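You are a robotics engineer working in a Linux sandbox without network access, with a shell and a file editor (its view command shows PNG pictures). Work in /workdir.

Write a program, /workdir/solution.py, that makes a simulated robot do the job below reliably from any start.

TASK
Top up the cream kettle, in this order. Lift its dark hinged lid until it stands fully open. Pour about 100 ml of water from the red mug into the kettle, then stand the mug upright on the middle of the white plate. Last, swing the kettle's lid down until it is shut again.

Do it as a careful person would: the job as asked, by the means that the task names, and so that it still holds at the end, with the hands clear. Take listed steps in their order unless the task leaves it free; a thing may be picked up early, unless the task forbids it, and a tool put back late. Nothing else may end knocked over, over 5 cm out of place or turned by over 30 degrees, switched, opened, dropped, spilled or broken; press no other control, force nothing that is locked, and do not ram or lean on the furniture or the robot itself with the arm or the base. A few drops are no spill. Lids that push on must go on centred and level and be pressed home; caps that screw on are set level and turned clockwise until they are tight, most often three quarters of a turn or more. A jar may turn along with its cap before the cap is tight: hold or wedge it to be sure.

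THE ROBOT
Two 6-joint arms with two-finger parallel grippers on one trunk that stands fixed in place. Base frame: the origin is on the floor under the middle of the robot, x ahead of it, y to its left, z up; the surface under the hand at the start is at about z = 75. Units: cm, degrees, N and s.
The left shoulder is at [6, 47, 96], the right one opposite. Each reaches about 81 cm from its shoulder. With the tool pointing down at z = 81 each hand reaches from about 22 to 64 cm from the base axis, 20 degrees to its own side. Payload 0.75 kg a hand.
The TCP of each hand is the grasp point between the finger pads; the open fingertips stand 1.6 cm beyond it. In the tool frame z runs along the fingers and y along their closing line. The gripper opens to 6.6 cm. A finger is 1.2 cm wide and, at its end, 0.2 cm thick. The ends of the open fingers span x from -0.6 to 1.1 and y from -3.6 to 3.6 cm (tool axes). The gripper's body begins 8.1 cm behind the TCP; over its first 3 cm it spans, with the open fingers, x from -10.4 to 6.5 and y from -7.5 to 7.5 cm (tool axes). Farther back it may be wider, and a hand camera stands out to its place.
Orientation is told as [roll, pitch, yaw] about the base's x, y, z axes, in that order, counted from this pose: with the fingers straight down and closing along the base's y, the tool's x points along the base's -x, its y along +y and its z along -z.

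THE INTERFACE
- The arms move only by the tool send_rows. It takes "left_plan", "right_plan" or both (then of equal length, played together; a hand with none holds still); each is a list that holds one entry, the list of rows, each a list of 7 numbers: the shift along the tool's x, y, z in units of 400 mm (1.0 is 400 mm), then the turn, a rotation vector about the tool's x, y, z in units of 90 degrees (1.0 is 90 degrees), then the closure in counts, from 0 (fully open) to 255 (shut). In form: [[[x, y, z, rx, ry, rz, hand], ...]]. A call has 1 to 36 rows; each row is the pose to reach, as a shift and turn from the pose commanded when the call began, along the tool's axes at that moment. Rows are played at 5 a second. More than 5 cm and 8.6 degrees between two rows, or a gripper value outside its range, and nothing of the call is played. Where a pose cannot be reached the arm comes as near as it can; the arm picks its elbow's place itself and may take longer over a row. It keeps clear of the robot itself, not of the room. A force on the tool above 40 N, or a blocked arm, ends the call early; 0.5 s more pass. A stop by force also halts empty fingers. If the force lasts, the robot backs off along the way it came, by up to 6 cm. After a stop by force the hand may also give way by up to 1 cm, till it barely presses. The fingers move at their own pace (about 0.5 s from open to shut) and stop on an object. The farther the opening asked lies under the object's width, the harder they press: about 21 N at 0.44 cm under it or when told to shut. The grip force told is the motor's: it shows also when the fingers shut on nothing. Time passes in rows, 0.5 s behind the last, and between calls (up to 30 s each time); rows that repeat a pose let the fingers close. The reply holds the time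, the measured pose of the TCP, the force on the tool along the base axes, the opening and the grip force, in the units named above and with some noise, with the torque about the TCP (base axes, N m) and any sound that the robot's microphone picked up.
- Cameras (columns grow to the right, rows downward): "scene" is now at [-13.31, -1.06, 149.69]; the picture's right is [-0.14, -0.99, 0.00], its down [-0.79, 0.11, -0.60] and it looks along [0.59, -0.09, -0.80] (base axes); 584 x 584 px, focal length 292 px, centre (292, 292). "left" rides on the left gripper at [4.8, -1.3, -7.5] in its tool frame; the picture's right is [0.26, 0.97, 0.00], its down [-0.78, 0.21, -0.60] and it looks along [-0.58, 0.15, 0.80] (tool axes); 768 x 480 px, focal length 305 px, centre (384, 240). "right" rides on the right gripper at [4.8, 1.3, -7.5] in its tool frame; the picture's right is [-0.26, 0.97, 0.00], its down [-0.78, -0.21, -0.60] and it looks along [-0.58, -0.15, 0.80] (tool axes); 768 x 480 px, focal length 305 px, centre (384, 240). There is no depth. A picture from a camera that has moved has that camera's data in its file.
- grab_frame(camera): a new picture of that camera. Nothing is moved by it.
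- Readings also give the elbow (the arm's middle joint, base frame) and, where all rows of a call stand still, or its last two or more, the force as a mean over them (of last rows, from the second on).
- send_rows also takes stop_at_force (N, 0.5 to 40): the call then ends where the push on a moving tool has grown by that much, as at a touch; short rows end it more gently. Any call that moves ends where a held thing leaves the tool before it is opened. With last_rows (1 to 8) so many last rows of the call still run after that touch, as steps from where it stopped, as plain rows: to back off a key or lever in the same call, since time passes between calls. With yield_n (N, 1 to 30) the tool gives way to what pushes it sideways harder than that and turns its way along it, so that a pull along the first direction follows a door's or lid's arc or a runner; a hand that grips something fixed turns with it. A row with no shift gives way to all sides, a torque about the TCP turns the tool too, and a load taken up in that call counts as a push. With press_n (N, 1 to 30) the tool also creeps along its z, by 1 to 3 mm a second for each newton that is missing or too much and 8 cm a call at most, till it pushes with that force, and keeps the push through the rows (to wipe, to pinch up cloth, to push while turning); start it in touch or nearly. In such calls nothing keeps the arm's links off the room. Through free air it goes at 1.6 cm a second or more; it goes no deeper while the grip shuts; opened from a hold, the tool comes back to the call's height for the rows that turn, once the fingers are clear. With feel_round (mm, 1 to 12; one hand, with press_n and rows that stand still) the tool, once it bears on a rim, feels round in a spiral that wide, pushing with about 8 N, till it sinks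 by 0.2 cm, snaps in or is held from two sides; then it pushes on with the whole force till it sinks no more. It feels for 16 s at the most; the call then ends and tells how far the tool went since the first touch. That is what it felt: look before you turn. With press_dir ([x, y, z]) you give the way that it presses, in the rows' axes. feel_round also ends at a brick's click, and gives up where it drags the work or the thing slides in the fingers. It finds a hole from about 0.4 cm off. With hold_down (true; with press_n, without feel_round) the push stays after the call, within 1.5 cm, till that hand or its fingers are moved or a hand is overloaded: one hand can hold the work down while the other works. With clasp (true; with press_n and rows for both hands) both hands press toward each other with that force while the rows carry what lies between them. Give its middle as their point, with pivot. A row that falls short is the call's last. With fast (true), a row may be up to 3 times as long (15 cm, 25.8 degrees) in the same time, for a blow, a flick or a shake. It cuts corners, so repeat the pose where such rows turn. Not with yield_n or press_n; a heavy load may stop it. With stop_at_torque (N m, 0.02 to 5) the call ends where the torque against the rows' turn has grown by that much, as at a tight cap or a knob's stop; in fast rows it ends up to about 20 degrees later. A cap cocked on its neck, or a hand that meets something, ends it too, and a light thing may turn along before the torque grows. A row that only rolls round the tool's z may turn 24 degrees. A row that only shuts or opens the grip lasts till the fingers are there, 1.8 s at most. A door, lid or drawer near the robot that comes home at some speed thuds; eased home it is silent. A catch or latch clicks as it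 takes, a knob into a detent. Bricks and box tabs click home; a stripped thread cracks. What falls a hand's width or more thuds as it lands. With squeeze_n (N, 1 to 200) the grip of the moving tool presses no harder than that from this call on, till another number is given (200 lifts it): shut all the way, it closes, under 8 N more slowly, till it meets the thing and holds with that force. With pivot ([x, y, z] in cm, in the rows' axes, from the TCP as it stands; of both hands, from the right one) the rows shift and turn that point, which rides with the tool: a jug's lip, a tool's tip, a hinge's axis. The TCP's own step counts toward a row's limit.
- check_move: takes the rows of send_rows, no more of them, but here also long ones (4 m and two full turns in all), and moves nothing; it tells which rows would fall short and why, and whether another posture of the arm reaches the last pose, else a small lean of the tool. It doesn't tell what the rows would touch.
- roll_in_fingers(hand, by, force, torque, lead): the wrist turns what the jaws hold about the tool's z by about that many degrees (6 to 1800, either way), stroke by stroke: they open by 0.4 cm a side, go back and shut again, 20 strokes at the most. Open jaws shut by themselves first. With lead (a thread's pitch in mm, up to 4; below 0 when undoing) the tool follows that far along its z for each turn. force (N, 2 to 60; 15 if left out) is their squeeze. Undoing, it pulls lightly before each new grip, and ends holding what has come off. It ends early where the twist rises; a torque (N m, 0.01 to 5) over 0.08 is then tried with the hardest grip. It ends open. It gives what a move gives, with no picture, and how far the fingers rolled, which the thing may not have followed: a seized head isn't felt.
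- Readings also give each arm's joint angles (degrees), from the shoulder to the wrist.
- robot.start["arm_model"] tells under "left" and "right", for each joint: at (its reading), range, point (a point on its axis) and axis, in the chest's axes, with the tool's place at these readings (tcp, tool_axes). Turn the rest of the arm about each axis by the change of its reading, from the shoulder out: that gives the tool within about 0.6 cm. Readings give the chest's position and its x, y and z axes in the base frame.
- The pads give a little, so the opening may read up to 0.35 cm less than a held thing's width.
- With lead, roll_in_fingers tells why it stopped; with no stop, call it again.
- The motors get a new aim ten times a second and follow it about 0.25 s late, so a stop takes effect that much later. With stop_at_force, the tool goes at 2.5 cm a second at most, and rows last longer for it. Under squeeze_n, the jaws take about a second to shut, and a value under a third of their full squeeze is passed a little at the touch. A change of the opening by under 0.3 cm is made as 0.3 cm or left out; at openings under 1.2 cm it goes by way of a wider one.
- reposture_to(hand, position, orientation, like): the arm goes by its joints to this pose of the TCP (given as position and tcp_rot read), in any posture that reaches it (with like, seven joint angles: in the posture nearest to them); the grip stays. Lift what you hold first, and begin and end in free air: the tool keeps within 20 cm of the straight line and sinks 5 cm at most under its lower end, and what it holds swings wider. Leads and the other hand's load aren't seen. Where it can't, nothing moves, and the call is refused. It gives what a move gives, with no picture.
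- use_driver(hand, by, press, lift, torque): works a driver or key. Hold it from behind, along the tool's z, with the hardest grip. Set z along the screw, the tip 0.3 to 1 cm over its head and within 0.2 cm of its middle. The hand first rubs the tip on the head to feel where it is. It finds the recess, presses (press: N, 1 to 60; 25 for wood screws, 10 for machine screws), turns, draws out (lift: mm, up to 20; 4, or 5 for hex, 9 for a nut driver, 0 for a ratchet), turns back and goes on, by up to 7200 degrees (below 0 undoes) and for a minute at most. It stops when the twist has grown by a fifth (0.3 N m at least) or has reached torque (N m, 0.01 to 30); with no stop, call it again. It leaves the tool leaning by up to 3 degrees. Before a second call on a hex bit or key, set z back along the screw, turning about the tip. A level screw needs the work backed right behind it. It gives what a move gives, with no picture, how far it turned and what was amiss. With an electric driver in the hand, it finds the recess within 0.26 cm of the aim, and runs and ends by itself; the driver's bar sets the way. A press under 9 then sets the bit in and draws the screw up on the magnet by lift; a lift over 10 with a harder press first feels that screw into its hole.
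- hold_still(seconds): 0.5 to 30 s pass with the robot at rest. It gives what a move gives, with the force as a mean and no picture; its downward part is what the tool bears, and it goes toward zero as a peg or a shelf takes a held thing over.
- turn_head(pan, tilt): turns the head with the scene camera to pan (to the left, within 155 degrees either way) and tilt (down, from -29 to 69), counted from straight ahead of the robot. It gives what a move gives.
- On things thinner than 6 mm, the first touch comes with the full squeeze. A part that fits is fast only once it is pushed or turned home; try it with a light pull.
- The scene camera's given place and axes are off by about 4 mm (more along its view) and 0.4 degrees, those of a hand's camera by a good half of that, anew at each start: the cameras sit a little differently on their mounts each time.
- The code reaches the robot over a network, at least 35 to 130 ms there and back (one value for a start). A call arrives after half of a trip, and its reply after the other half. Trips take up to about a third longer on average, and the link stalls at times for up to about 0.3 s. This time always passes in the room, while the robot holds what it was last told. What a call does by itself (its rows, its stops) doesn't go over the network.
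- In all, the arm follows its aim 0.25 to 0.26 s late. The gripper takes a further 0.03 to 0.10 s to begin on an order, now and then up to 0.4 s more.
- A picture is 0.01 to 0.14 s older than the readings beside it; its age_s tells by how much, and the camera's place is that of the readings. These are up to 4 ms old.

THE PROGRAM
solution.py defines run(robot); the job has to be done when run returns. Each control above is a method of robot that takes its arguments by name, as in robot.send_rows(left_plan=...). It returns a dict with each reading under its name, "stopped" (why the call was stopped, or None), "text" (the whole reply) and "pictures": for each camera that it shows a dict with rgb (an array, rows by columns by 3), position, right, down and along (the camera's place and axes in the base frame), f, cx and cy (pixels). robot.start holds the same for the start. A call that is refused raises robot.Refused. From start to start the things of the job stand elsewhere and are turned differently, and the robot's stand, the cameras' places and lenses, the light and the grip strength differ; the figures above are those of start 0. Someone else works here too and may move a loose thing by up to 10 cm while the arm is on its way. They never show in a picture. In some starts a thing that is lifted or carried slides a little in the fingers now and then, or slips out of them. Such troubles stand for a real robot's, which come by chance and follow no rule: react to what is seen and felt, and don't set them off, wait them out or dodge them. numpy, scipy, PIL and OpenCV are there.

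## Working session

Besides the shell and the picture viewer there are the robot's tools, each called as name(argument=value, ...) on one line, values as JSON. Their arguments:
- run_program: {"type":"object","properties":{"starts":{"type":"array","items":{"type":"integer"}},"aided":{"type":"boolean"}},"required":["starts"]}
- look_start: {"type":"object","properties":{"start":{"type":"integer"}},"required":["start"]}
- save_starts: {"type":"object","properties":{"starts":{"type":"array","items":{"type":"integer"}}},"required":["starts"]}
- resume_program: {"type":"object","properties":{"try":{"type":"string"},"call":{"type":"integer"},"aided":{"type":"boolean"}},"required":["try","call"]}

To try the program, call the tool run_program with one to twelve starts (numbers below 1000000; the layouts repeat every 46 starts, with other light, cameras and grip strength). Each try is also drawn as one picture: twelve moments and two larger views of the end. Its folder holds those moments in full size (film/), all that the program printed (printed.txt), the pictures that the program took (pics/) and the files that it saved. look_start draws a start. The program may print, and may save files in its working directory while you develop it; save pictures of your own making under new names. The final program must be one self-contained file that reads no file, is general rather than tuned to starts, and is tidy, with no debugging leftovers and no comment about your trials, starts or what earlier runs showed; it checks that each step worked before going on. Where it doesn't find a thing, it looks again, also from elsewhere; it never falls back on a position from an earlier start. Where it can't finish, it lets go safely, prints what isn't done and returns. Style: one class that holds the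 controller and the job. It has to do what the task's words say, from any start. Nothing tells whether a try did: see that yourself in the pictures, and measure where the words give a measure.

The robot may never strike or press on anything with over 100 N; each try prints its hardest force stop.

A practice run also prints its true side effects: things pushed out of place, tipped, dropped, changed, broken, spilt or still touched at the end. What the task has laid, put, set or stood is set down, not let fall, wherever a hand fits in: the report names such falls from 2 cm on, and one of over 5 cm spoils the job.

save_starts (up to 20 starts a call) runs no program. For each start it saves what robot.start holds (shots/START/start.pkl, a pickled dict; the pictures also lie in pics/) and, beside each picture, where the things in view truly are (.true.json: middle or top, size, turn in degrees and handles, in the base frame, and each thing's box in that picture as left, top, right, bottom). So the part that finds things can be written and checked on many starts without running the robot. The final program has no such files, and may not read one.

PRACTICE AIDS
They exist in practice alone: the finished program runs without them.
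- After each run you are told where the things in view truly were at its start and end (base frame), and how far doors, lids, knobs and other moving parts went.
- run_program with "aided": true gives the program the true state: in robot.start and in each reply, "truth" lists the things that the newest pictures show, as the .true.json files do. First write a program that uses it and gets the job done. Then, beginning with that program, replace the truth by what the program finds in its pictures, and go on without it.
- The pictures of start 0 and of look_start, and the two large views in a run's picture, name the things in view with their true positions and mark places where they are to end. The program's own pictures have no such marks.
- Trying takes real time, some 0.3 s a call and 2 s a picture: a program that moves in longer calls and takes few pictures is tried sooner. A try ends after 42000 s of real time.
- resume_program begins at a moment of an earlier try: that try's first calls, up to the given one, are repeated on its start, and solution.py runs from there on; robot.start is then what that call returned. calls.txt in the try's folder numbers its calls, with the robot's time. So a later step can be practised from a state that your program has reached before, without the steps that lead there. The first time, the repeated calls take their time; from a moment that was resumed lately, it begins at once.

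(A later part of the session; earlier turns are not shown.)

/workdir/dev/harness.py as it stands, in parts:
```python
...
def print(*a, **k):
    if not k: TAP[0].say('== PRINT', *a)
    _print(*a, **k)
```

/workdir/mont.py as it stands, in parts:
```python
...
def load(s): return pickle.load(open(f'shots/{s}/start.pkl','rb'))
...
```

```bash
cd /workdir/dev; cat mk.sh full.py harness.py res.py sm.sh r7.py ed.py 2>/dev/null; ls; tail -5 ../runs/034_start56/calls.txt; cat ../runs/034_start56/printed.txt | tail
```

```text
#!/bin/bash
# mk.sh experiment.py -> solution.py
cd /workdir; cat src/[a-g]_*.py dev/harness.py dev/$1 > solution.py; python3 -c "import ast;ast.parse(open('/workdir/solution.py').read())"
def run(robot): dev_run(robot, Dev, lambda j, tap: j.run())


import pickle, sys, time, traceback
np.set_printoptions(precision=2, suppress=True, linewidth=220)
class Tap:
    """Wraps the robot: logs every call with the truth."""
    def __init__(s, robot):
        s.r = robot; s.start = robot.start; s.Refused = robot.Refused; s.log = []; s.T = {}; s.f = open('dev.txt', 'w'); s.n = 0; s.np = 0; s.job = None
        s.take(robot.start, 'start')
    def take(s, rep, tag):
        for t in rep.get('truth') or []:
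            if t['name'] == 'mug' and abs(t['size'][1] - 7.8) > .05: continue
            s.T[t['name']] = t
        rep = dict(rep)
        if s.job is not None:
            j = s.job; rep['job'] = dict(things={k: v.copy() for k, v in j.things.items()}, mug_in_tool=j.mug_in_tool, holder=j.holder, lid_angle=j.lid_angle, offsets=dict(j.offsets), camera_shift=dict(j.camera_shift), calibrated=set(j.calibrated), commanded=dict(j.commanded), aimed=dict(j.aimed))
        s.log.append((tag, rep))
    def say(s, *a): print(*a, file=s.f)
    def truth(s):
        T = s.T
        if not all(k in T for k in ('kettle lid', 'kettle', 'mug')): return ''
        return f"| lid {T['kettle lid']['now']} K {T['kettle']['centre']} {T['kettle']['yaw']} {T['kettle']['tilt']} M {T['mug']['centre']} {T['mug']['yaw']} {T['mug']['tilt']}".replace(', ', ',')
    def __getattr__(s, name):
        def call(**kw):
            st = [f.name for f in traceback.extract_stack()[:-1]]
            st = [n for n in st[st.index('dev_run') + 1:] if n not in ('send', '<genexpr>', '<lambda>', 'picture', 'run', 'attempt')]
            tag = '>'.join(st[-3:])
            rep = getattr(s.r, name)(**kw); s.n += 1; s.take(rep, tag); s.log[-1][1]['args'] = kw
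            if name == 'grab_frame':
                s.say(s.n, tag, 'PIC', s.np, kw['camera']); s.np += 1
            else:
                s.np += len(rep.get('pictures') or {})
                h = 'right' if 'right_plan' in kw else 'left' if 'left_plan' in kw else (s.job and s.job.holder) or 'left'
                ex = {k: v for k, v in rep.items() if not k.startswith(('left', 'right', 'chest', 'head')) and k not in ('text', 'truth', 'pictures', 'time_s', 'stops so far') and v is not None}
                err = np.array(rep[h + '_position']) - spot(s.job.aimed[h])
                s.say(s.n, tag, h[0], 't', rep['time_s'], np.round(rep[h + '_position'], 1), 'e', np.round(err, 1), 'F', np.round(rep[h + '_force']).astype(int), 'w', rep[h + '_gripper_width'], s.truth(), ex or '')
            return rep
        return call
    def true(s, name):
        T = s.T
        if name == 'mug': return upright(np.r_[(T['mug']['centre'] - 1.9 * heading(T['mug']['yaw']))[:2], T['mug']['centre'][2] + 4.75], T['mug']['yaw'])
        if name == 'kettle': return upright(np.r_[(T['kettle']['centre'] - 2.8 * heading(T['kettle']['yaw']))[:2], 94.6], T['kettle']['yaw'])
        return shift(np.r_[T['side plate']['centre'][:2], 77.2])
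def dev_run(robot, make, body):
    tap = Tap(robot); TAP[:] = [tap]; t0 = time.process_time()
    try:
        job = make(tap); tap.job = job; body(job, tap)
    except Exception:
        tap.say(traceback.format_exc()); print(traceback.format_exc()[-200:])
    finally:
        tap.say('cpu', time.process_time() - t0); tap.f.close()
        P = [p for _, r in tap.log for p in (r.get('pictures') or {}).values()]
        for i in range(0, len(P), 30): pickle.dump([p.pop('rgb') for p in P[i:i + 30]], open('rgb%02d.pkl' % (i // 30), 'wb'))
        pickle.dump(tap.log, open('log.pkl', 'wb'))
def fmt(p): return f'{spot(p)} {twist_of(p)}'

class Dev(KettleJob):
    holder = property(lambda s: s.worker if s.mug_in_tool is not None else None)
    def sighting(s, hand, name, view):
        LAST.clear(); p = super().sighting(hand, name, view); t = s.robot
        t.say('     sight', name, None if p is None else (f'{spot(p) - spot(t.true(name))} {twist_of(p @ invert(t.true(name))).round(1)}' if t.T else spot(p)), 'share %.2f' % max(LAST)); return p
    def calibrate(s, hand):
        if hand in s.calibrated: return
        super().calibrate(hand); s.robot.say('== CAL', hand, s.offsets[hand], s.camera_shift[hand])
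    def see_hold(s):
        LAST.clear()
        try: v = super().see_hold()
        finally:
            t = s.robot; m = s.held_mug()
            t.say('== hold', spot(invert(s.mug_in_tool))[2].round(1), np.degrees(np.arcsin(s.mug_in_tool[:2, 2])).round(1), 'w', s.width(s.worker), 'tilt %.1f' % tilt_of(m), 'sh %.2f' % max(LAST),
              *((t.T['mug']['tilt'], 'err', (place(m, np.array([[1.9, 0, -4.75]]))[0] - t.T['mug']['centre']).round(1)) if t.T else ()))
        return v
    def gauge(s, hand):
        DEP.clear(); v = super().gauge(hand); s.robot.say('== gauge %.0f' % v, np.array(DEP)); return v
    def survey(s):
        super().survey(); s.robot.say('== survey lid', s.lid_angle, *[f'{k} {spot(v).round(1)} {yaw_of(v):.0f} q{FOUND[k]["quality"]:.2f}' for k, v in s.things.items() if k in FOUND])
    def confirm(s, name):
        BARE.clear()
        try: super().confirm(name)
        finally: s.robot.say('== confirm', name, np.array(BARE))
LAST, DEP, BARE, FOUND, TAP = [], [], [], {}, []
def _spy(name, note):
    f = globals()[name]
    def g(*a, **k):
        r = f(*a, **k); note(r, *a); return r
    globals()[name] = g
_spy('fit_edges', lambda r, *a: LAST.append(r[1])); _spy('water_depth', lambda r, *a: DEP.append(r)); _spy('bare_share', lambda r, *a: BARE.append(r)); _spy('find_things', lambda r, *a: FOUND.update(r))
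_spy('best_plan', lambda r, plans, why: TAP[0].say('== plan', why, '%.1f' % min(p[0] for p in plans), *[getattr(x, '__name__', x) for x in r if np.ndim(x) < 2]))
_print = print
def print(*a, **k):
    if not k: TAP[0].say('== PRINT', *a)
    _print(*a, **k)
# res.py RUN CALL body.py : builds solution.py that resumes with the job state of that call
import sys,pickle,glob,base64,numpy as np
run,call,body=sys.argv[1],int(sys.argv[2]),sys.argv[3]
L=pickle.load(open(f'/workdir/runs/{run}/log.pkl','rb'))
J=dict(L[call][1]['job']);N=L[min(call+1,len(L)-1)][1]['job']
for k in ('commanded','things','mug_in_tool','lid_angle','offsets','camera_shift','calibrated'): J[k]=N[k]
J.pop('holder')
op={'left':6.6,'right':6.6};worker=None
for t,r in L[1:call+1]:
    for h in op:
        if h+'_plan' in r['args']: op[h]=6.6*(1-r['args'][h+'_plan'][0][-1][6]/255);worker=h
J['opening']=op;J['worker']=worker
T={}
for t,r in L[:call+1]:
    for x in r.get('truth') or []:
        if x['name']=='mug' and x['size'][1]!=7.8: continue
        T[x['name']]=x
last=[r for t,r in L[:call+1] if 'left_position' in r][-1]
R={k:v for k,v in last.items() if k not in('pictures','job','args','truth')}
def lit(v):
    if isinstance(v,np.ndarray): return f'np.array({v.tolist()})'
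    if isinstance(v,dict): return '{'+','.join(f'{k!r}:{lit(x)}' for k,x in v.items())+'}'
    if isinstance(v,np.floating): return repr(float(v))
    return repr(v)
src=''.join(open(f).read() for f in sorted(glob.glob('/workdir/src/[a-g]_*.py'))+['harness.py','full.py',body])
src+=f'''
STATE={lit(J)}
def _make(tap):
    tap.T={{**{T!r},**tap.T}}
    tap.start={{**{lit(R)},**tap.start}}
    j=Dev(tap);j.__dict__.update(STATE);return j
def run(robot): dev_run(robot,_make,body)
'''
open('/workdir/solution.py','w').write(src);compile(src,'s','exec')
#!/bin/bash
# sm.sh RUNPREFIX [regex]: summary lines
cd /workdir/runs; for r in $1*; do echo "## $r"; grep -E "^==|Error" $r/dev.txt | grep -E "${2:-.}" | sed -E 's/^== //; s/ +/ /g; s/\[ /[/g; s/\. / /g' | cut -c1-170; done

def body(j, tap):
    h='left';j.overview=j.picture('scene');j.confirm=lambda n:None
    for out,pre in VAR:
        j.lid_angle=0.;j.inspect(h,'kettle');k=j.things['kettle']
        g=shift(X,-out)@pry_grip(*GR)
        j.opening[h]=PRY_OPENING;j.travel(h,k@OUT_OF_SPOUT@g);j.way_out=PRY_OPENING,invert(g)@OUT_OF_SPOUT@g
        j.settle(h,k@shift(spot(OUT_OF_SPOUT),.6)@g,.3);j.settle(h,k@g,.22)
        e=spot(invert(k)@j.tool(h))-spot(g)
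        if pre: j.move(h,[shift(Z,-pre)@k@g],.3,touching=True)
        t=j.readings['time_s'];j.grip(h,4.8)
        tap.say('== VAR',out,pre,e.round(1),(spot(invert(k)@j.tool(h))-spot(g)).round(1),j.width(h),'%.1fs'%(j.readings['time_s']-t),tap.truth()[:50])
        j.let_go();tap.say('==    ',tap.truth()[:50])
        if tap.T['kettle lid']['now']>1:
            j.clicked=False;j.lid_angle=LID_AJAR;p=j.park;j.park=lambda:None;j.shut_lid();j.park=p
def sub(f,a,b):
    f='/workdir/'+f;s=open(f).read(); assert s.count(a)==1,(f,a,s.count(a)); open(f,'w').write(s.replace(a,b))
def between(f,a,b,new):
    f='/workdir/'+f;s=open(f).read(); i=s.index(a); j=len(s) if b is None else s.index(b,i+1); open(f,'w').write(s[:i]+new+s[j:])
_e.py
_r.py
base.py
c1.py
c2.py
c3.py
c4.py
dev2.py
e1.py
e10.py
e11.py
e12.py
e13.py
e14.py
e2.py
e3.py
e4.py
e5.py
e6.py
e7.py
e8.py
e9.py
ed.py
f1.py
f2.py
f3.py
full.py
harness.py
hv.py
k1.py
k2.py
k3.py
kin.py
kl.py
kset.py
lay.py
lg.sh
lib.py
lp.py
mk.sh
pl.py
q.py
q1.py
q10.py
q11.py
q12.py
q13.py
q14.py
q15.py
q16.py
q17.py
q18.py
q19.py
q2.py
q20.py
q21.py
q22.py
q3.py
q4.py
q5.py
q6.py
q7.py
q8.py
q9.py
r1.py
r2.py
r3.py
r4.py
r5.py
r6.py
r7.py
res.py
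sm.sh
t1.py
t10.py
t11.py
t2.py
t3.py
t4.py
t5.py
t6.py
t7.py
t8.py
t9.py
t_hand.py
t_scene.py
tile.py
vt.py
w1.py
z1.py
z2.py
z3.py
z4.py
z5.py
z6.py
z7.py
131 359.5 s send_rows
132 359.6 s grab_frame
133 366.9 s send_rows
134 369.9 s send_rows
135 370.9 s reposture_to
~~~~~~~^^^^^^^^^^^^^^^^
  File "solution.py", line 905, in send
    raise RuntimeError(f"the {hand} arm was stopped: {stopped or 'out of reach'}")
RuntimeError: the left arm was stopped: out of reach
```

```bash
cd /workdir/dev; tail -22 ../runs/034_start56/dev.txt | cut -c1-220; python3 - <<'E'
import pickle
L=pickle.load(open('/workdir/runs/034_start56/log.pkl','rb'))
for t,r in L[-3:]:
    print(t); print(r['text'][:900]); 
    a=r['args']
    import numpy as np
    for k,v in a.items():
        print(k, np.round(np.array(v),3) if k!='hand' else v)
E
grep -l "out of reach" ../runs/*/printed.txt
```

```text
  File "solution.py", line 1419, in dev_run
    job = make(tap); tap.job = job; body(job, tap)
                                    ~~~~^^^^^^^^^^
  File "solution.py", line 1473, in body
    j.opening[h]=PRY_OPENING;j.travel(h,k@OUT_OF_SPOUT@g);j.way_out=PRY_OPENING,invert(g)@OUT_OF_SPOUT@g
                             ~~~~~~~~^^^^^^^^^^^^^^^^^^^^
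  File "solution.py", line 969, in travel
    self.move(hand, leg[1:], pace)
    ~~~~~~~~~^^^^^^^^^^^^^^^^^^^^^
  File "solution.py", line 942, in move
    self.send(hand, commands)
    ~~~~~~~~~^^^^^^^^^^^^^^^^
  File "solution.py", line 905, in send
    raise RuntimeError(f"the {hand} arm was stopped: {stopped or 'out of reach'}")
RuntimeError: the left arm was stopped: out of reach

== PRINT ~~~~~~~^^^^^^^^^^^^^^^^
  File "solution.py", line 905, in send
    raise RuntimeError(f"the {hand} arm was stopped: {stopped or 'out of reach'}")
RuntimeError: the left arm was stopped: out of reach

cpu 18.525578906
body>travel>move
time_s: 366.9
left_position: [51.87, 21.04, 110.23]
left_tcp_rot: [59.8, 47.7, 168.7]
left_force: [17.2, -3.8, 0.6]
left_moment: [0.15, 0.0, -0.18]
left_gripper_width: 1.96
left_grip_force: 0.0
left_joint angles: [10.2, 14.7, 0.0, 87.9, 73.8, 65.1, 123.1]
left_elbow: [19.11, 44.59, 123.52]
right_position: [34.22, -56.25, 114.8]
right_tcp_rot: [1.5, -0.4, -17.8]
right_force: [6.0, -1.9, 6.6]
right_moment: [0.18, 0.33, 0.0]
right_gripper_width: 6.61
right_grip_force: 0.0
right_joint angles: [-19.1, -9.9, 0.0, 84.0, 1.5, 105.5, -1.0]
right_elbow: [6.7, -47.19, 126.59]
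left joints allow a turn about the tool's z of: [290.0, -50.0]
chest position: [-0.01, -0.01, 95.99]
chest axes: [[1.0, 0.0, 0.0], [0.0, 1.0, 0.0], [0.0, 0.0, 1.0]]
head pan, tilt: [-6.3, 50.1]
left_plan [[[ 2.00000e-03  5.00000e-03 -6.00000e-03 -3.00000e-03  8.00000e-03
   -1.40000e-02  1.77727e+02]
  [ 8.00000e-03 -1.00000e-03 -3.10000e-02  4.00000e-03  1.30000e-02
   -2.30000e-02  1.77727e+02]
  [ 1.70000e-02 -3.00000e-03 -5.00000e-02  8.00000e-03  2.30000e-02
   -4.00000e-02  1.77727e+02]
  [ 2.30000e-02  6.00000e-03 -5.20000e-02  3.00000e-03  3.60000e-02
   -6.60000e-02  1.77727e+02]
  [ 2.90000e-02  1.50000e-02 -5.50000e-02 -4.00000e-03  5.30000e-02
   -9.80000e-02  1.77727e+02]
  [ 3.70000e-02  2.60000e-02 -6.00000e-02 -1.20000e-02  7.20000e-02
   -1.37000e-01  1.77727e+02]
  [ 4.60000e-02  3.70000e-02 -6.50000e-02 -2.10000e-02  9.50000e-02
   -1.81000e-01  1.77727e+02]
  [ 5.60000e-02  4.80000e-02 -7.20000e-02 -3.10000e-02  1.19000e-01
   -2.30000e-01  1.77727e+02]
  [ 6.70000e-02  5.70000e-02 -8.10000e-02 -4.20000e-02  1.46000e-01
   -2.83000e-01  1.77727e+02]
  [ 7.80000e-02  6.60000e-02 -9.00000e-02 -5.40000e-02  1.74000e-01
   -3.39000e-01  1.77727e+02]
  [ 8.90000e-02  7.20000e-02 -1.02000e-01 -6.50000e-02  2.03000e-01
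   -3.97000e-01  1.77727e+02]
  [ 9.90000e-02  7.60000e-02 -1.14000e-01 -7.70000e-02  2.32000e-01
   -4.56000e-01  1.77727e+02]
  [ 1.08000e-01  7.80000e-02 -1.27000e-01 -8.90000e-02  2.62000e-01
   -5.14000e-01  1.77727e+02]
  [ 1.15000e-01  7.80000e-02 -1.41000e-01 -1.01000e-01  2.90000e-01
   -5.72000e-01  1.77727e+02]
  [ 1.21000e-01  7.60000e-02 -1.55000e-01 -1.12000e-01  3.18000e-01
   -6.28000e-01  1.77727e+02]
  [ 1.25000e-01  7.30000e-02 -1.69000e-01 -1.23000e-01  3.45000e-01
   -6.81000e-01  1.77727e+02]
  [ 1.27000e-01  6.90000e-02 -1.82000e-01 -1.33000e-01  3.69000e-01
   -7.30000e-01  1.77727e+02]
  [ 1.28000e-01  6.40000e-02 -1.94000e-01 -1.42000e-01  3.91000e-01
   -7.75000e-01  1.77727e+02]
  [ 1.28000e-01  5.90000e-02 -2.05000e-01 -1.50000e-01  4.10000e-01
   -8.14000e-01  1.77727e+02]
  [ 1.26000e-01  5.50000e-02 -2.14000e-01 -1.56000e-01  4.27000e-01
   -8.47000e-01  1.77727e+02]
  [ 1.25000e-01  5.10000e-02 -2.21000e-01 -1.61000e-01  4.40000e-01
   -8.73000e-01  1.77727e+02]
  [ 1.23000e-01  4.80000e-02 -2.26000e-01 -1.65000e-01  4.49000e-01
   -8.92000e-01  1.77727e+02]
  [ 1.22000e-01  4.60000e-02 -2.29000e-01 -1.66000e-01  4.55000e-01
   -9.04000e-01  1.77727e+02]
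  [ 1.22000e-01  4.50000e-02 -2.30000e-01 -1.66000e-01  4.57000e-01
   -9.08000e-01  1.77727e+02]]]
body>travel>move
time_s: 369.9
left_position: [69.31, 22.16, 100.05]
left_tcp_rot: [60.7, 47.5, 170.0]
left_force: [-16.0, 1.5, 0.8]
left_moment: [-0.14, -0.16, 0.37]
left_gripper_width: 1.96
left_grip_force: 0.1
left_joint angles: [6.2, 66.0, 0.0, 16.4, 67.7, 75.1, 142.3]
left_elbow: [35.7, 43.79, 102.7]
left hand out of reach, approached as far as the arm can: row 12 (row 12: joint 2 at its end (1 is at the shoulder); short by 0.5 cm and 1.0 degrees)
right_position: [34.22, -56.26, 114.8]
right_tcp_rot: [1.5, -0.4, -17.8]
right_force: [5.7, -1.2, 7.5]
right_moment: [0.18, 0.29, 0.05]
right_gripper_width: 6.61
right_grip_force: 0.0
right_joint angles: [-19.1, -9.9, 0.0, 84.0, 1.5, 105.5, -1.0]
right_elbow: [6.7, -47.19, 126.59]
left joints allow a turn about the tool's z of: [320.0, -30.0]
chest position: [-0.01, -0.01, 95.99]
chest axes: [[1.0, 0.0, 0.0], [0.0, 1.0, 0.0], [0.0, 0.0, 1.0]]
head pan, til
left_plan [[[-6.00000e-03 -2.70000e-02  8.00000e-03 -1.00000e-03 -6.00000e-03
   -7.00000e-03  1.77727e+02]
  [-1.30000e-02 -6.00000e-02  2.30000e-02 -2.00000e-03 -1.30000e-02
   -1.60000e-02  1.77727e+02]
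  [-6.00000e-03 -9.40000e-02  3.40000e-02 -2.00000e-03 -1.30000e-02
   -1.00000e-02  1.77727e+02]
  [ 3.00000e-03 -1.39000e-01  4.70000e-02 -1.00000e-03 -1.30000e-02
   -9.00000e-03  1.77727e+02]
  [ 1.40000e-02 -1.92000e-01  6.40000e-02 -1.00000e-03 -1.20000e-02
   -1.40000e-02  1.77727e+02]
  [ 2.60000e-02 -2.50000e-01  8.10000e-02 -1.00000e-03 -1.10000e-02
   -1.30000e-02  1.77727e+02]
  [ 3.90000e-02 -3.10000e-01  1.00000e-01 -1.00000e-03 -1.10000e-02
   -1.20000e-02  1.77727e+02]
  [ 5.10000e-02 -3.69000e-01  1.18000e-01 -1.00000e-03 -1.00000e-02
   -1.10000e-02  1.77727e+02]
  [ 6.10000e-02 -4.23000e-01  1.35000e-01 -0.00000e+00 -1.00000e-02
   -1.10000e-02  1.77727e+02]
  [ 7.00000e-02 -4.69000e-01  1.49000e-01 -0.00000e+00 -9.00000e-03
   -1.20000e-02  1.77727e+02]
  [ 6.90000e-02 -4.99000e-01  1.58000e-01  0.00000e+00 -8.00000e-03
   -1.20000e-02  1.77727e+02]
  [ 6.70000e-02 -5.08000e-01  1.61000e-01 -2.00000e-03  2.00000e-03
   -8.00000e-03  1.77727e+02]
  [ 6.40000e-02 -5.12000e-01  1.61000e-01 -2.00000e-03  2.00000e-03
   -8.00000e-03  1.77727e+02]]]
body>travel>move
time_s: 370.9
left_position: [69.37, 22.2, 99.2]
left_tcp_rot: [60.4, 46.7, 169.8]
left_force: [-8.3, 1.5, 2.6]
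left_moment: [-0.13, -0.1, 0.1]
left_gripper_width: 1.96
left_grip_force: 0.1
left_joint angles: [6.2, 66.8, 0.0, 16.3, 67.4, 75.1, 142.4]
left_elbow: [35.71, 43.79, 102.3]
right_position: [34.22, -56.26, 114.8]
right_tcp_rot: [1.5, -0.4, -17.8]
right_force: [6.2, -0.9, 7.0]
right_moment: [0.14, 0.35, 0.03]
right_gripper_width: 6.61
right_grip_force: 0.1
right_joint angles: [-19.1, -9.9, 0.0, 84.0, 1.5, 105.5, -1.0]
right_elbow: [6.7, -47.19, 126.59]
chest position: [-0.01, -0.01, 95.99]
chest axes: [[1.0, 0.0, 0.0], [0.0, 1.0, 0.0], [0.0, 0.0, 1.0]]
head pan, tilt: [-6.3, 50.1]
hand left
position [ 69.31  22.16 100.05]
orientation [ 60.7  47.5 170. ]
like [  6.2  66.    0.   16.4  67.7  75.1 142.3]
../runs/011_start13/printed.txt
../runs/012_start20/printed.txt
../runs/012_start7/printed.txt
../runs/015_start4/printed.txt
../runs/016_start8/printed.txt
../runs/020_start13/printed.txt
../runs/020_start20/printed.txt
../runs/031_start48/printed.txt
../runs/034_start56/printed.txt
```

```bash
cd /workdir/dev; grep -E "^==|sight" ../runs/034_start56/dev.txt | cut -c1-170 | tail -30; grep -vE "^==" ../runs/034_start56/dev.txt | grep -E "^[0-9]+ " | tail -8 | cut -c1-200
```

```text
     sight kettle [ 0.51  0.81 -0.08] [ 0.2  0.1 -1. ] share 0.94
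== VAR 0.6 0 [-0.3 -0.1  0.8] [-0.2 -0.1  1.2] 4.44 8.6s | lid 4.7 K [59.3,18.8,84.8] -175.0 0 M [37.5,-3.7
==     | lid 2.9 K [59.3,18.8,84.8] -175.0 0 M [37.5,-3.7
== plan press the lid home 2.0 left
     sight kettle [ 0.52  0.82 -0.02] [ 0.1  0.  -1.2] share 0.94
     sight kettle [ 0.58  1.04 -0.18] [ 0.1  0.1 -2.2] share 0.99
     sight kettle [ 0.52  0.79 -0.06] [ 0.2 -0.  -1.7] share 0.88
== VAR 0.9 0 [-0.2 -0.1  0.4] [0.1 0.2 0.8] 3.25 16.8s | lid 0.2 K [59.3,19.0,84.8] -174.0 0 M [37.5,-3.7
==     | lid -0.0 K [59.4,19.4,84.8] -176.0 0 M [37.5,-3.
     sight kettle [ 0.61  0.73 -0.03] [ 0.2  0.  -2.3] share 0.89
== VAR 1.2 0 [ 0.  -0.   0.3] [0.1 0.3 0.8] 3.18 17.0s | lid 0.2 K [59.6,19.4,84.9] -177.0 1 M [37.5,-3.7
==     | lid -0.0 K [59.6,19.5,84.8] -177.0 0 M [37.5,-3.
     sight kettle [ 0.58  0.75 -0.02] [ 0.2 -0.  -2. ] share 0.94
== VAR 0.3 0.8 [-0.2 -0.3  0.9] [-0.2 -0.2  1.1] 4.17 12.2s | lid 4.3 K [59.7,19.5,84.8] -177.0 0 M [37.5,-3.7
==     | lid 2.9 K [60.1,20.0,84.8] 179.0 0 M [37.5,-3.7,
== plan press the lid home 2.4 left
     sight kettle [ 0.51  0.79 -0.01] [ 0.1  0.  -0.6] share 0.94
     sight kettle [ 0.68  1.02 -0.27] [ 0.1  0.  -1.1] share 0.84
     sight kettle [ 0.5   0.77 -0.04] [0.1 0.  0.2] share 0.87
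== VAR 0.6 0.8 [-0.2 -0.2  0.7] [-0.2  0.1  0.9] 3.29 16.7s | lid 0.2 K [60.1,20.2,84.8] -179.0 0 M [37.5,-3.7
==     | lid -0.0 K [60.2,20.4,84.8] 179.0 0 M [37.5,-3.7
     sight kettle [ 0.58  0.76 -0.05] [ 0.1  0.  -1. ] share 0.94
== PRINT ~~~~~~~^^^^^^^^^^^^^^^^
102 body>let_go>move l t 350.4 [69.8 21.4 99.2] e [-0.8 -1.6 -0.6] F [-9  1  2] w 2.03 | lid -0.0 K [60.2,20.4,84.8] 179.0 0 M [37.5,-3.7,79.7] -166.0 0 
103 body>inspect>visit PIC 17 left
104 visit>travel>move l t 353.9 [ 58.   20.  109.4] e [ 0.2 -0.5 -0.1] F [22 -3  1] w 6.58 | lid -0.0 K [60.2,20.4,84.8] 179.0 0 M [37.5,-3.7,79.7] -166.0 0 
105 visit>travel>move l t 359.5 [ 58.7  20.7 104. ] e [-0.4 -0.9  0.3] F [-18   8  -6] w 6.58 | lid -0.0 K [60.2,20.4,84.8] 179.0 0 M [37.5,-3.7,79.7] -166.0 0 
106 body>inspect>locate PIC 18 left
107 body>travel>move l t 366.9 [ 51.9  21.  110.2] e [-0.3 -0.5 -0.1] F [17 -4  1] w 1.96 | lid -0.0 K [60.2,20.4,84.8] 179.0 0 M [37.5,-3.7,79.7] -166.0 0 
108 body>travel>move l t 369.9 [ 69.3  22.2 100. ] e [-1.5 -0.8  0.8] F [-16   2   1] w 1.96 | lid -0.0 K [60.2,20.4,84.8] 179.0 0 M [37.5,-3.7,79.7] -166.0 0 
109 body>travel>move l t 370.9 [69.4 22.2 99.2] e [-0.1 -0.8 -0.9] F [-8  2  3] w 1.96 | lid -0.0 K [60.2,20.4,84.8] 179.0 0 M [37.5,-3.7,79.7] -166.0 0 
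```

```bash
cd /workdir/dev; cat kl.py; ./sm.sh 031 | head -150
```

```text
# kl.py RUN : lid-related calls with the tool's pad relative to the true knob, in the lid's frame
from hv import *
for run in sys.argv[1:]:
    L=vt.log(run);T={};print('##',run);prev=None
    for n,(t,r) in enumerate(L):
        for x in r.get('truth') or []: T[x['name']]=x
        if n==0: continue
        J=r['job'];K=true_kettle(T);lid=T['kettle lid']['now']
        now=(*spot(K)[:2],yaw_of(K));moved=prev is not None and (length(np.subtract(now[:2],prev[:2]))>.25 or abs(wrap(now[2]-prev[2]))>1.5);prev=now
        h=[h for h in SHOULDERS if h+'_plan' in r['args']]
        if not h: continue
        h=h[0]
        if not(moved or any(w in t for w in('swing_by_knob>move','knob>pinch','unlatch>grip','unlatch>move','fork>move','shut_lid>move'))): continue
        tool=tool_of(h,joints_of(h,toolof({'last':r},h))+J['offsets'][h]);B=J['things']['kettle']
        pad=place(invert(B@lid_pose(lid))@tool,PAD[None])[0]-KNOB
        print(n,t[-22:],h[0],'lid',lid,'K',np.round(now,1),T['kettle']['tilt'],'bel',(spot(B)-spot(K)).round(1),round(wrap(yaw_of(B)-now[2])),'pad',pad.round(1),'w',r[h+'_gripper_width'],'F',np.round(r[h+'_force']).astype(int),r.get('heard') or '','STOP' if r['stopped'] else '')
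## 031_start25
survey lid 0.0 kettle [54.6 29.7 94.6] -58 q0.72 mug [50.5 -0.3 84.5] 178 q0.87 plate [42.8 -27.4 77.2] 0 q0.97
plan free the lid 0.0 left
CAL left [1.15 -0.09 0.11 -2.51 0.8 0.47] [-0.38 -0.07 -0.22]
plan swing the lid 2.5 left swing_by_fork
plan pour 1.3 0 left
gauge 132 [5.38 5.12 5.04 5.18]
plan pour 1.3
hold -1.4 [-26.2 -0.1] w 0.66 tilt 0.8 sh 0.88 1 err [-0.3 0.3 0 ]
plan pour 0.4 [300 75 3.5 0 ]
hold -1.3 [-22.3 0.2] w 0.59 tilt 29.4 sh 0.82 30 err [-0.6 0.3 0.3]
confirm kettle [0.01 0.01]
hold -1.3 [-18.5 0.5] w 0.54 tilt 47.3 sh 0.80 48 err [-0.5 0.2 0.4]
hold -1.3 [-17.7 3.8] w 0.53 tilt 74.9 sh 0.93 75 err [-0.7 0.1 0.5]
hold -1.2 [-12.8 1.1] w 0.48 tilt 5.8 sh 0.93 6 err [-0.5 0.7 -0.1]
gauge 55 [7.44 7.26 7.26 7.42]
plan pour 1.4
hold -1.8 [-26 0.7] w 0.7 tilt 0.7 sh 0.85 1 err [-0.3 0.1 0 ]
plan pour 0.5 [300 75 3.5 0 ]
hold -1.7 [-26.4 0.8] w 0.7 tilt 37.0 sh 0.77 37 err [-0.6 0.1 0.2]
confirm kettle [0.01 0.01]
hold -1.7 [-26.1 1.1] w 0.68 tilt 53.8 sh 0.82 54 err [-0.6 0 0.2]
hold -1.7 [-24.3 6.2] w 0.65 tilt 77.1 sh 0.87 77 err [-0.6 -0.1 0.1]
hold -1.7 [-17.6 0.3] w 0.54 tilt 9.4 sh 0.94 10 err [-0.4 0.2 -0.1]
gauge 44 [7.84 7.72 7.44 7.58]
plan pour 1.6
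hold -1.6 [-25.3 1.6] w 0.53 tilt 1.5 sh 0.90 2 err [-0.2 -0.1 -0 ]
plan pour 0.5 [300 75 3.5 0 ]
PRINT trouble: the left arm was stopped: stopped in row 10 (left hand): the held thing left the tool; the commanded pose is now the measured one
survey lid 82.0 kettle [54.7 29.9 94.6] -58 q0.75 mug [48.9 6.2 84.5] -162 q0.88 plate [42.8 -27.4 77.2] 0 q0.97
plan pour 0.7 0 left
gauge 49 [7.44 7.54 7.66 7.46]
plan pour 0.6
hold -1.1 [-14.2 -1.3] w 0.48 tilt 0.7 sh 0.82 1 err [-0.1 -0 0 ]
plan pour 0.4 [280 75 3.5 0 ]
PRINT trouble: the left arm was stopped: stopped in row 10 (left hand): the held thing left the tool; the commanded pose is now the measured one
survey lid 82.0 kettle [54.7 29.7 94.6] -58 q0.76 mug [46.6 7.3 84.5] 178 q0.87 plate [42.8 -27.4 77.2] 0 q0.97
plan pour 0.6 0 left
gauge 45 [7.92 7.52 7.68 7.58]
plan pour 0.5
hold -1.6 [-1.7 0.5] w 0.37 tilt 2.1 sh 0.92 2 err [-0.4 0 0 ]
plan pour 0.5 [270 75 3.5 0 ]
hold -1.7 [0.4 -0.7] w 0.37 tilt 39.3 sh 1.08 39 err [-0.5 -0 0.2]
confirm kettle [0.01 0.01]
hold -1.6 [-0.9 -0.2] w 0.37 tilt 53.8 sh 0.80 55 err [-0.5 0 0.1]
hold -1.7 [0.1 -0.4] w 0.37 tilt 78.9 sh 0.84 79 err [-0.5 -0.1 0 ]
hold -1.6 [-1.7 0 ] w 0.37 tilt 1.6 sh 0.85 0 err [-0.3 0.1 0.1]
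gauge 37 [7.8 7.78 7.9 8.02]
PRINT poured about 95 ml
CAL right [1.14 0.16 -0.16 -4.29 1.59 0.85] [-0.11 0.05 0.27]
plan carry the mug 6.2
hold -1.2 [-26.9 0.1] w 0.61 tilt 1.0 sh 0.66 1 err [-0.4 -0.7 0.3]
hold -0.6 [-24.1 0.9] w 0.56 tilt 3.1 sh 0.85 5 err [-0.8 -0.5 0.1]
confirm plate [0.06 0.08]
survey lid 82.0 kettle [54.7 29.7 94.6] -58 q0.77 mug [43.7 -27.2 85.3] 158 q0.72 plate [43 -27.4 77.2] 0 q0.85
plan swing the lid 2.5 left swing_by_fork
confirm kettle [0.01 0.01]
plan press the lid home 0.2 left
PRINT done
## 031_start29
survey lid 0.0 kettle [53.7 18.2 94.6] -158 q0.68 mug [31.5 -4.5 84.5] 6 q0.85 plate [33.5 -24.7 77.2] 0 q0.99
plan free the lid 2.0 left
CAL left [-1.29 0.18 -0.21 3.77 -0.2 1.48] [-0.17 -0.17 -0.02]
plan swing the lid 0.1 [330 20 10.] left swing_by_knob
plan pour 2.8 0 left
gauge 135 [5.08 5.16 5.04 5.06]
plan pour 2.8
hold -1.7 [-11.8 -1.6] w 0.45 tilt 2.8 sh 0.72 3 err [0.2 0.4 0.3]
plan pour 2.7 [10 195 12.5 0 ]
hold -1.7 [-12.3 -1.5] w 0.45 tilt 30.0 sh 0.82 30 err [0.1 0.2 0.2]
confirm kettle [0.03 0.02]
hold -1.7 [-11.5 -1.7] w 0.45 tilt 48.0 sh 0.80 48 err [0.2 -0.1 0.2]
hold -1.7 [-11.8 -1.5] w 0.45 tilt 77.2 sh 0.74 77 err [0.2 -0.3 0.1]
hold -1.6 [-12.8 -1.2] w 0.45 tilt 1.0 sh 0.87 1 err [0.2 -0 0.2]
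gauge 40 [7.78 7.78 7.58 7.76]
PRINT poured about 95 ml
CAL right [-0.01 -0.42 0.16 0.52 -0.46 -2.21] [0.15 0.38 -0.01]
plan carry the mug 0.2
hold -1.4 [0.3 -0.5] w 0.36 tilt 1.9 sh 0.94 2 err [0 0 0.2]
hold -1.3 [0.2 -0.3] w 0.36 tilt 0.2 sh 0.92 1 err [0 0 0.]
confirm plate [0.03 0.06]
survey lid 82.0 kettle [54.1 18.2 94.6] -158 q0.58 mug [33.9 -24.8 85.3] 12 q0.68 plate [33.5 -24.7 77.2] 0 q0.90
plan swing the lid 0.1 [330 20 10.] left swing_by_knob
confirm kettle [0.01 0 ]
plan press the lid home 0.9 left
PRINT done
## 031_start48
survey lid 0.0 kettle [52.9 13.3 94.6] 114 q0.78 mug [34.1 -5.2 84.5] -64 q0.86 plate [31.4 -31.8 77.2] 0 q0.97
plan free the lid 3.2 right
CAL right [-0.76 0.19 0.61 -0.32 1.2 -0.83] [-0.06 -0.05 0.25]
PRINT trouble: the right arm was stopped: out of reach
survey lid 0.0 kettle [53.1 13.1 94.6] 112 q0.78 mug [34.1 -5.2 84.5] -64 q0.86 plate [31.4 -31.9 77.2] 0 q0.97
plan free the lid 3.1 right
plan swing the lid 0.5 [20 30 10.] left swing_by_knob
CAL left [-0.11 0.36 0.03 -2.3 -0.44 -0.46] [0.09 -0.04 0.03]
plan pour 2.9 0 left
gauge 143 [4.82 4.88 4.84 4.7 ]
plan pour 2.9
hold -1.5 [-12.4 1.1] w 0.53 tilt 0.8 sh 0.97 1 err [-0.3 -0.6 -0.3]
plan pour 2.7 [340 120 12.5 6 ]
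hold -1.5 [-12.4 1.1] w 0.52 tilt 28.7 sh 0.80 29 err [0 -0.7 -0.4]
confirm kettle [0.04 0.05]
hold -1.5 [-12.3 1.2] w 0.52 tilt 46.6 sh 0.86 47 err [-0.1 -0.8 -0.4]
hold -1.5 [-12.1 1.1] w 0.5 tilt 75.2 sh 0.84 75 err [-0 -0.9 -0.6]
hold -1.3 [-11 1.7] w 0.49 tilt 0.5 sh 0.95 0 err [-0.4 -0.7 -0.3]
gauge 44 [7.98 7.58 7.72 7.5 ]
PRINT poured about 99 ml
plan carry the mug 0.2
hold -2.2 [-1.6 -1.3] w 0.5 tilt 1.5 sh 0.93 1 err [-0.1 -0.6 -0.2]
hold -2.3 [-1.8 -1.3] w 0.5 tilt 0.3 sh 0.88 0 err [-0.6 -0.4 -0.1]
confirm plate [0.04 0.05]
PRINT trouble: the right arm was stopped: stopped in row 4 (right hand): the force on the tool passed its limit at 40 N (the readings are from after the stop); the comman
hold -1.8 [-4.1 -1.5] w 0.46 tilt 2.1 sh 0.93 3 err [0.1 -0.4 -0.2]
survey lid 82.0 kettle [53.4 13.1 94.6] 110 q0.82 mug [34.2 -5.4 84.5] -68 q0.85 plate [31.4 -31.8 77.2] 0 q0.97
plan carry the mug 0.2
hold -1.9 [1 -0.9] w 0.38 tilt 1.4 sh 0.92 1 err [0.2 -0.4 -0.1]
hold -1.9 [1 -0.9] w 0.38 tilt 0.2 sh 0.85 0 err [-0.5 -0.5 -0.2]
confirm plate [0.04 0.04]
survey lid 82.0 kettle [53.4 13.1 94.6] 110 q0.82 mug [31.1 -31.5 85.3] -130 q0.70 plate [31.4 -31.9 77.2] 0 q0.85
plan swing the lid 0.5 [20 30 10.] left swing_by_knob
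confirm kettle [0.04 0.04]
plan press the lid home 1.2 left
PRINT done
## 031_start56
survey lid 0.0 kettle [62.3 19.8 94.6] -172 q0.74 mug [39.2 -2.8 84.5] 180 q0.78 plate [33.8 -22.3 77.2] 0 q0.98
plan free the lid 9.6 left
CAL left [0.87 0.2 -0.26 -0.48 0.74 -2.02] [-0.36 -0.08 -0.01]
confirm kettle [0.02 0.02]
plan swing the lid 1.0 [340 40 10.] left swing_by_knob
PRINT trouble: the left arm was stopped: stopped in row 13 (left hand): the held thing left the tool; the commanded pose is now the measured one
survey lid 82.0 kettle [62.1 20.4 94.6] -168 q0.74 mug [39.2 -2.8 84.5] 180 q0.78 plate [33.8 -22.3 77.2] 0 q0.98
plan free the lid 7.2 left
confirm kettle [0.01 0.02]
plan swing the lid 0.7 [340 30 10.] left swing_by_knob
PRINT trouble: the left arm was stopped: stopped in row 20 (left hand): the held thing left the tool; the commanded pose is now the measured one
survey lid 82.0 kettle [62.1 20.7 94.6] -164 q0.75 mug [39.4 -2.9 84.5] 174 q0.80 plate [33.8 -22.3 77.2] 0 q0.98
plan free the lid 5.8 left
plan swing the lid 1.4 [330 50 20.] left swing_by_knob
PRINT trouble: the left arm was stopped: stopped in row 13 (left hand): the held thing left the tool; the commanded pose is now the measured one
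survey lid 82.0 kettle [62 20.9 94.6] -164 q0.75 mug [39.2 -2.8 84.5] 180 q0.79 plate [33.8 -22.3 77.2] 0 q0.98
plan free the lid 5.8 left
confirm kettle [0.01 0.01]
plan swing the lid 0.7 [340 30 10.] left swing_by_knob
plan pour 3.8 0 left
gauge 129 [5.3 5.18 5.32 5.08]
plan pour 3.9
hold -1.9 [-24.4 -0.2] w 0.56 tilt 4.3 sh 0.81 3 err [0.3 0.8 -0 ]
plan pour 3.2 [20 75 12.5 6 ]
hold -2.0 [-13.3 -3.7] w 0.45 tilt 40.3 sh 0.82 39 err [-0.2 1.3 0.3]
PRINT trouble: no arm reaches well enough to pour
```

```bash
cd /workdir/dev; python3 kl.py 031_start80 | cut -c1-190; grep -h "trouble" ../runs/0[23]*/printed.txt | cut -c1-75 | sed -E 's/row [0-9]+//' | sort | uniq -c | sort -rn
```

```text
## 031_start80
34 open_lid>unlatch>grip l lid 5.1 K [ 54.1  23.2 176. ] 0 bel [-0.  -0.8 -0.1] 3 pad [-2.6 -1.8 -1.4] w 4.48 F [ 7  2 13]  
49 ing_by_knob>pinch>grip l lid 2.5 K [ 54.1  23.2 176. ] 0 bel [ 0.1 -0.7 -0.1] -1 pad [ 0.  -0.2 -0.1] w 2.26 F [ 7 -6  8]  
51 lid>swing_by_knob>move l lid 37.6 K [ 54.1  23.2 176. ] 0 bel [ 0.1 -0.7 -0.1] -1 pad [-0.1 -0.2 -0.1] w 2.11 F [-4  4 -2]  STOP
72 open_lid>unlatch>grip l lid 6.0 K [ 54.1  23.4 177. ] 0 bel [ 0.  -0.7  0.1] -4 pad [-2.7 -1.8 -1.7] w 4.51 F [10  3  5] click 
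87 ing_by_knob>pinch>grip l lid 2.6 K [ 54.2  23.3 177. ] 0 bel [-0.  -0.6 -0.1] -1 pad [-0.1 -0.  -0.1] w 2.26 F [-15  10   0]  
89 lid>swing_by_knob>move l lid 8.3 K [ 54.3  23.4 176. ] 0 bel [-0.1 -0.7 -0.1] 0 pad [-0.2 -0.3 -0.3] w 2.15 F [ 4 -3  2]  STOP
107 open_lid>unlatch>grip l lid 5.5 K [ 54.3  23.6 177. ] 0 bel [ 0.1 -0.8 -0.1] 2 pad [-2.6 -1.8 -1.5] w 4.4 F [-10   5  10]  
121 ing_by_knob>pinch>grip l lid 3.4 K [ 54.3  23.6 177. ] 0 bel [ 0.  -0.6 -0.1] -1 pad [-0.2 -0.2 -0.2] w 2.15 F [-1  0  4]  
123 lid>swing_by_knob>move l lid 46.1 K [ 54.3  23.6 177. ] 0 bel [ 0.  -0.6 -0.1] -1 pad [-0.3 -0.2  0. ] w 2.15 F [13 -9  0]  
124 lid>swing_by_knob>move l lid 82.0 K [ 54.1  23.6 177. ] 1 bel [ 0.2 -0.6 -0.1] -1 pad [ 0.  -0.   0.6] w 2.18 F [ 5 -1  8]  
260 ing_by_knob>pinch>grip l lid 82.0 K [ 54.1  23.6 177. ] 0 bel [ 0.  -0.4  0.1] -4 pad [-0.2  0.4  0. ] w 2.11 F [-4  2  3]  
262 lid>swing_by_knob>move l lid 42.5 K [ 54.1  23.5 176. ] 0 bel [ 0.  -0.4  0.1] -3 pad [-0.   0.1 -0.1] w 2.15 F [-12  10   0]  
263 lid>swing_by_knob>move l lid 3.9 K [ 54.1  23.6 176. ] 0 bel [ 0.  -0.5  0.1] -3 pad [-0.1 -0.  -0.5] w 2.15 F [-25  15  -3]  
282 shut_lid>move l lid -0.0 K [ 54.1  23.6 176. ] 0 bel [ 0.  -0.7 -0. ] -2 pad [-1.4 -2.3 -0.7] w 0.0 F [10 -4 18] click 
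283 shut_lid>move l lid -0.0 K [ 54.1  23.6 176. ] 0 bel [ 0.  -0.7 -0. ] -2 pad [-1.  -2.5  0.3] w 0.0 F [-2  0 -8]  
     37 trouble: the left arm has no clear way
     13 trouble: the kettle isn't as it should be
      9 trouble: the left arm was stopped: stopped in  (left hand): the held 
      7 trouble: the mug doesn't sit well in the fingers
      6 trouble: no arm reaches well enough to free the lid
      3 trouble: the lid didn't follow the hand
      2 trouble: the right arm was stopped: stopped in  (right hand): the forc
      2 trouble: the plate isn't as it should be
      1 trouble: the right arm was stopped: out of reach
      1 trouble: the left fingers didn't get a good hold
      1 trouble: the left arm was stopped: stopped in  (left hand): the held t
      1 trouble: the left arm was stopped: stopped in  (left hand): the force 
      1 trouble: no arm reaches well enough to pour
```

```bash
cd /workdir/dev; python3 - <<'E'
import re,glob,collections,numpy as np
D=collections.defaultdict(list)
for f in glob.glob('../runs/031*/dev.txt')+glob.glob('../runs/027*/dev.txt'):
    prev=''
    for l in open(f):
        if 'PIC' in l: prev=l.split()[1]
        m=re.search(r'sight (\w+).*share ([\d.]+)',l)
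        if m: D[(m[1],'cal' if 'calibrate' in prev else 'reach' if 'reach' in prev else 'insp')].append(float(m[2]))
for k,v in sorted(D.items()): print(k,len(v),np.sort(v)[:12],np.median(v))
E
python3 kl.py 031_start29 031_start48 031_start67 | grep -E "##|knob" | cut -c1-190
```

```text
('kettle', 'cal') 72 [0.66 0.69 0.72 0.73 0.73 0.75 0.77 0.78 0.79 0.79 0.79 0.79] 0.86
('kettle', 'insp') 117 [0.51 0.54 0.56 0.6  0.6  0.6  0.63 0.63 0.65 0.65 0.65 0.67] 0.82
('kettle', 'reach') 54 [0.46 0.48 0.5  0.51 0.55 0.56 0.58 0.6  0.62 0.64 0.64 0.66] 0.775
('mug', 'cal') 72 [0.79 0.85 0.87 0.98 0.99 1.   1.   1.   1.   1.   1.   1.  ] 1.0
('mug', 'insp') 155 [0.84 0.85 0.85 0.86 0.86 0.87 0.87 0.88 0.88 0.89 0.91 0.93] 1.0
('mug', 'reach') 39 [0.93 0.98 0.98 0.98 0.99 1.   1.   1.   1.   1.   1.   1.  ] 1.01
('plate', 'insp') 12 [0.6  0.63 0.78 0.81 0.83 0.86 0.86 0.88 0.88 0.9  1.03 1.05] 0.86
## 031_start29
46 ing_by_knob>pinch>grip l lid 2.8 K [  53.3   18.1 -158. ] 0 bel [ 0.5  0.3 -0.1] 1 pad [ 0.2  0.  -0.3] w 2.13 F [-16   9   0]  
48 lid>swing_by_knob>move l lid 47.1 K [  53.3   18.  -159. ] 0 bel [ 0.5  0.4 -0.1] 2 pad [ 0.  -0.1 -0.1] w 2.13 F [ 11 -11  -3]  
49 lid>swing_by_knob>move l lid 82.0 K [  53.1   18.1 -157. ] 1 bel [ 0.7  0.3 -0.1] 0 pad [-0.2 -0.1  0.4] w 2.13 F [5 0 7]  
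184 ing_by_knob>pinch>grip l lid 81.0 K [  53.    18.2 -157. ] 0 bel [0.5 0.4 0.1] -3 pad [0.1 0.3 0. ] w 2.16 F [-8 12  2]  
186 lid>swing_by_knob>move l lid 42.2 K [  53.    18.2 -157. ] 0 bel [0.5 0.4 0.1] -3 pad [ 0.2  0.2 -0.2] w 2.16 F [-15  12  -8]  
187 lid>swing_by_knob>move l lid 3.1 K [  53.2   18.4 -160. ] 0 bel [0.3 0.2 0.1] 0 pad [-0.1  0.1 -0.5] w 2.13 F [-25  14  -2]  
## 031_start48
92 ing_by_knob>pinch>grip l lid 3.1 K [ 53.3  13.2 112. ] 0 bel [-0.3 -1.2 -0.5] -4 pad [-0.  -0.2 -0. ] w 2.23 F [-12  10  -1]  
94 lid>swing_by_knob>move l lid 82.0 K [ 53.1  13.3 109. ] 1 bel [-0.1 -1.3 -0.5] -1 pad [-0.4  0.1  0.4] w 2.17 F [ 2 -5 12]  
95 ng_by_knob>let_go>grip l lid 82.0 K [ 53.   13.3 107. ] 0 bel [ 0.  -1.3 -0.5] 1 pad [ 0.8 -0.4  0.7] w 4.6 F [ 4 -1  3]  
250 ing_by_knob>pinch>grip l lid 81.0 K [ 52.8  13.8 111. ] 0 bel [-0.2 -1.7 -0.2] -3 pad [0.2 0.2 0.2] w 2.1 F [11 -3  0]  
252 lid>swing_by_knob>move l lid 2.2 K [ 52.8  13.8 111. ] 0 bel [-0.2 -1.7 -0.2] -3 pad [ 0.6 -0.2 -0.6] w 2.14 F [-19  19   0]  
## 031_start67
72 ing_by_knob>pinch>grip l lid 2.8 K [57.5  4.8 97. ] 0 bel [ 0.8 -0.3 -0.3] -4 pad [ 0.1 -0.2 -0.1] w 2.26 F [-7  7  0]  
74 lid>swing_by_knob>move l lid 82.0 K [57.5  4.8 97. ] 0 bel [ 0.8 -0.3 -0.3] -4 pad [-0.2  0.1  0.4] w 2.3 F [ 6 -5  7]  
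221 ing_by_knob>pinch>grip l lid 82.0 K [57.5  4.8 97. ] 0 bel [ 0.6 -0.1 -0.1] -1 pad [ 0.2 -0.2 -0.1] w 2.26 F [-16   4   3]  
223 lid>swing_by_knob>move l lid 2.6 K [57.5  4.8 97. ] 0 bel [ 0.6 -0.1 -0.1] -1 pad [ 0.1 -0.3 -0.4] w 2.33 F [-19  14   0]  
```

```bash
cd /workdir/dev; cat > q23.py <<'E'
import pickle,glob,sys
for f in sorted(glob.glob('/workdir/runs/%s*/log.pkl'%sys.argv[1])):
    L=pickle.load(open(f,'rb'));line=''
    for n,(t,r) in enumerate(L):
        if n==0: continue
        h=[h for h in('left','right') if h+'_plan' in r['args']]
        if not h: continue
        h=h[0]
        if 'knob>pinch' in t: print(line);line=f.split('/')[-2]+' %d '%n
        if 'knob>pinch' in t or 'knob>grip' in t or 'knob>move' in t:
            line+=' | ask %.2f w %.2f %.1fN%s'%(6.6*(1-r['args'][h+'_plan'][0][-1][6]/255),r[h+'_gripper_width'],r[h+'_grip_force'],' STOP' if r['stopped'] else '')
    print(line)
E
python3 q23.py 031 | grep .; python3 q23.py 027 | grep .
```

```text
031_start29 46  | ask 0.00 w 2.13 32.0N | ask 2.01 w 2.13 7.2N | ask 2.01 w 2.13 6.4N | ask 2.01 w 2.13 6.8N
031_start29 184  | ask 0.00 w 2.16 32.6N | ask 2.04 w 2.19 7.7N | ask 2.04 w 2.16 5.9N | ask 2.04 w 2.13 5.8N
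031_start48 92  | ask 0.00 w 2.23 33.2N | ask 2.11 w 2.28 8.2N | ask 2.11 w 2.17 5.1N
031_start48 250  | ask 0.00 w 2.10 33.5N | ask 1.98 w 2.14 7.5N | ask 1.98 w 2.14 7.4N
031_start56 52  | ask 0.00 w 2.27 29.3N | ask 2.15 w 2.34 7.6N | ask 2.15 w 2.06 0.0N STOP
031_start56 90  | ask 0.00 w 2.27 28.5N | ask 2.15 w 2.34 7.9N | ask 2.15 w 2.06 0.0N STOP
031_start56 128  | ask 0.00 w 2.27 29.6N | ask 2.15 w 2.34 7.4N | ask 2.15 w 2.06 0.1N STOP
031_start56 166  | ask 0.00 w 2.27 29.2N | ask 2.15 w 2.34 7.0N | ask 2.15 w 2.34 7.4N
031_start56 350  | ask 0.00 w 2.27 29.0N | ask 2.15 w 2.34 7.6N | ask 2.15 w 2.34 7.5N | ask 2.15 w 2.34 7.5N
031_start67 72  | ask 0.00 w 2.26 32.0N | ask 2.14 w 2.33 8.4N | ask 2.14 w 2.30 8.3N
031_start67 221  | ask 0.00 w 2.26 31.9N | ask 2.14 w 2.33 8.6N | ask 2.14 w 2.33 8.3N
031_start80 49  | ask 0.00 w 2.26 30.7N | ask 2.14 w 2.33 8.5N | ask 2.14 w 2.11 28.6N STOP
031_start80 87  | ask 0.00 w 2.26 31.0N | ask 2.14 w 2.33 8.1N | ask 2.14 w 2.15 29.4N STOP
031_start80 121  | ask 0.00 w 2.15 30.8N | ask 2.03 w 2.18 7.3N | ask 2.03 w 2.15 6.5N | ask 2.03 w 2.18 7.5N
031_start80 260  | ask 0.00 w 2.11 31.1N | ask 1.99 w 2.15 6.7N | ask 1.99 w 2.15 7.7N | ask 1.99 w 2.15 6.9N
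027_start10 53  | ask 0.00 w 2.12 31.8N | ask 0.00 w 2.03 29.2N
027_start10 95  | ask 0.00 w 2.06 31.7N | ask 0.00 w 2.06 31.4N | ask 0.00 w 2.06 31.7N
027_start10 141  | ask 0.00 w 2.12 31.8N | ask 0.00 w 2.00 28.1N | ask 0.00 w 0.00 22.5N STOP
027_start10 293  | ask 0.00 w 2.12 31.6N | ask 0.00 w 2.12 31.5N
027_start34 54  | ask 0.00 w 2.26 32.1N | ask 0.00 w 2.26 32.1N | ask 0.00 w 2.26 32.0N
027_start34 281  | ask 0.00 w 2.11 33.0N | ask 0.00 w 2.11 33.2N | ask 0.00 w 2.08 32.1N
027_start48 77  | ask 0.00 w 2.06 33.3N | ask 0.00 w 2.06 33.2N
027_start48 118  | ask 0.00 w 2.10 32.8N | ask 0.00 w 2.10 32.3N | ask 0.00 w 2.09 32.7N
027_start48 234  | ask 0.00 w 2.11 33.3N | ask 0.00 w 2.09 33.3N
027_start49 74  | ask 0.00 w 2.26 29.1N | ask 0.00 w 2.26 28.7N | ask 0.00 w 2.26 28.3N
027_start49 230  | ask 0.00 w 0.00 23.3N
027_start49 249  | ask 0.00 w 2.07 28.8N | ask 0.00 w 2.07 28.2N
027_start67 93  | ask 0.00 w 2.28 32.1N | ask 0.00 w 2.26 31.5N
027_start77 48  | ask 0.00 w 2.30 25.7N | ask 0.00 w 2.28 25.5N | ask 0.00 w 2.28 25.5N
027_start77 266  | ask 0.00 w 2.30 25.9N | ask 0.00 w 2.28 25.4N | ask 0.00 w 2.25 25.2N
```

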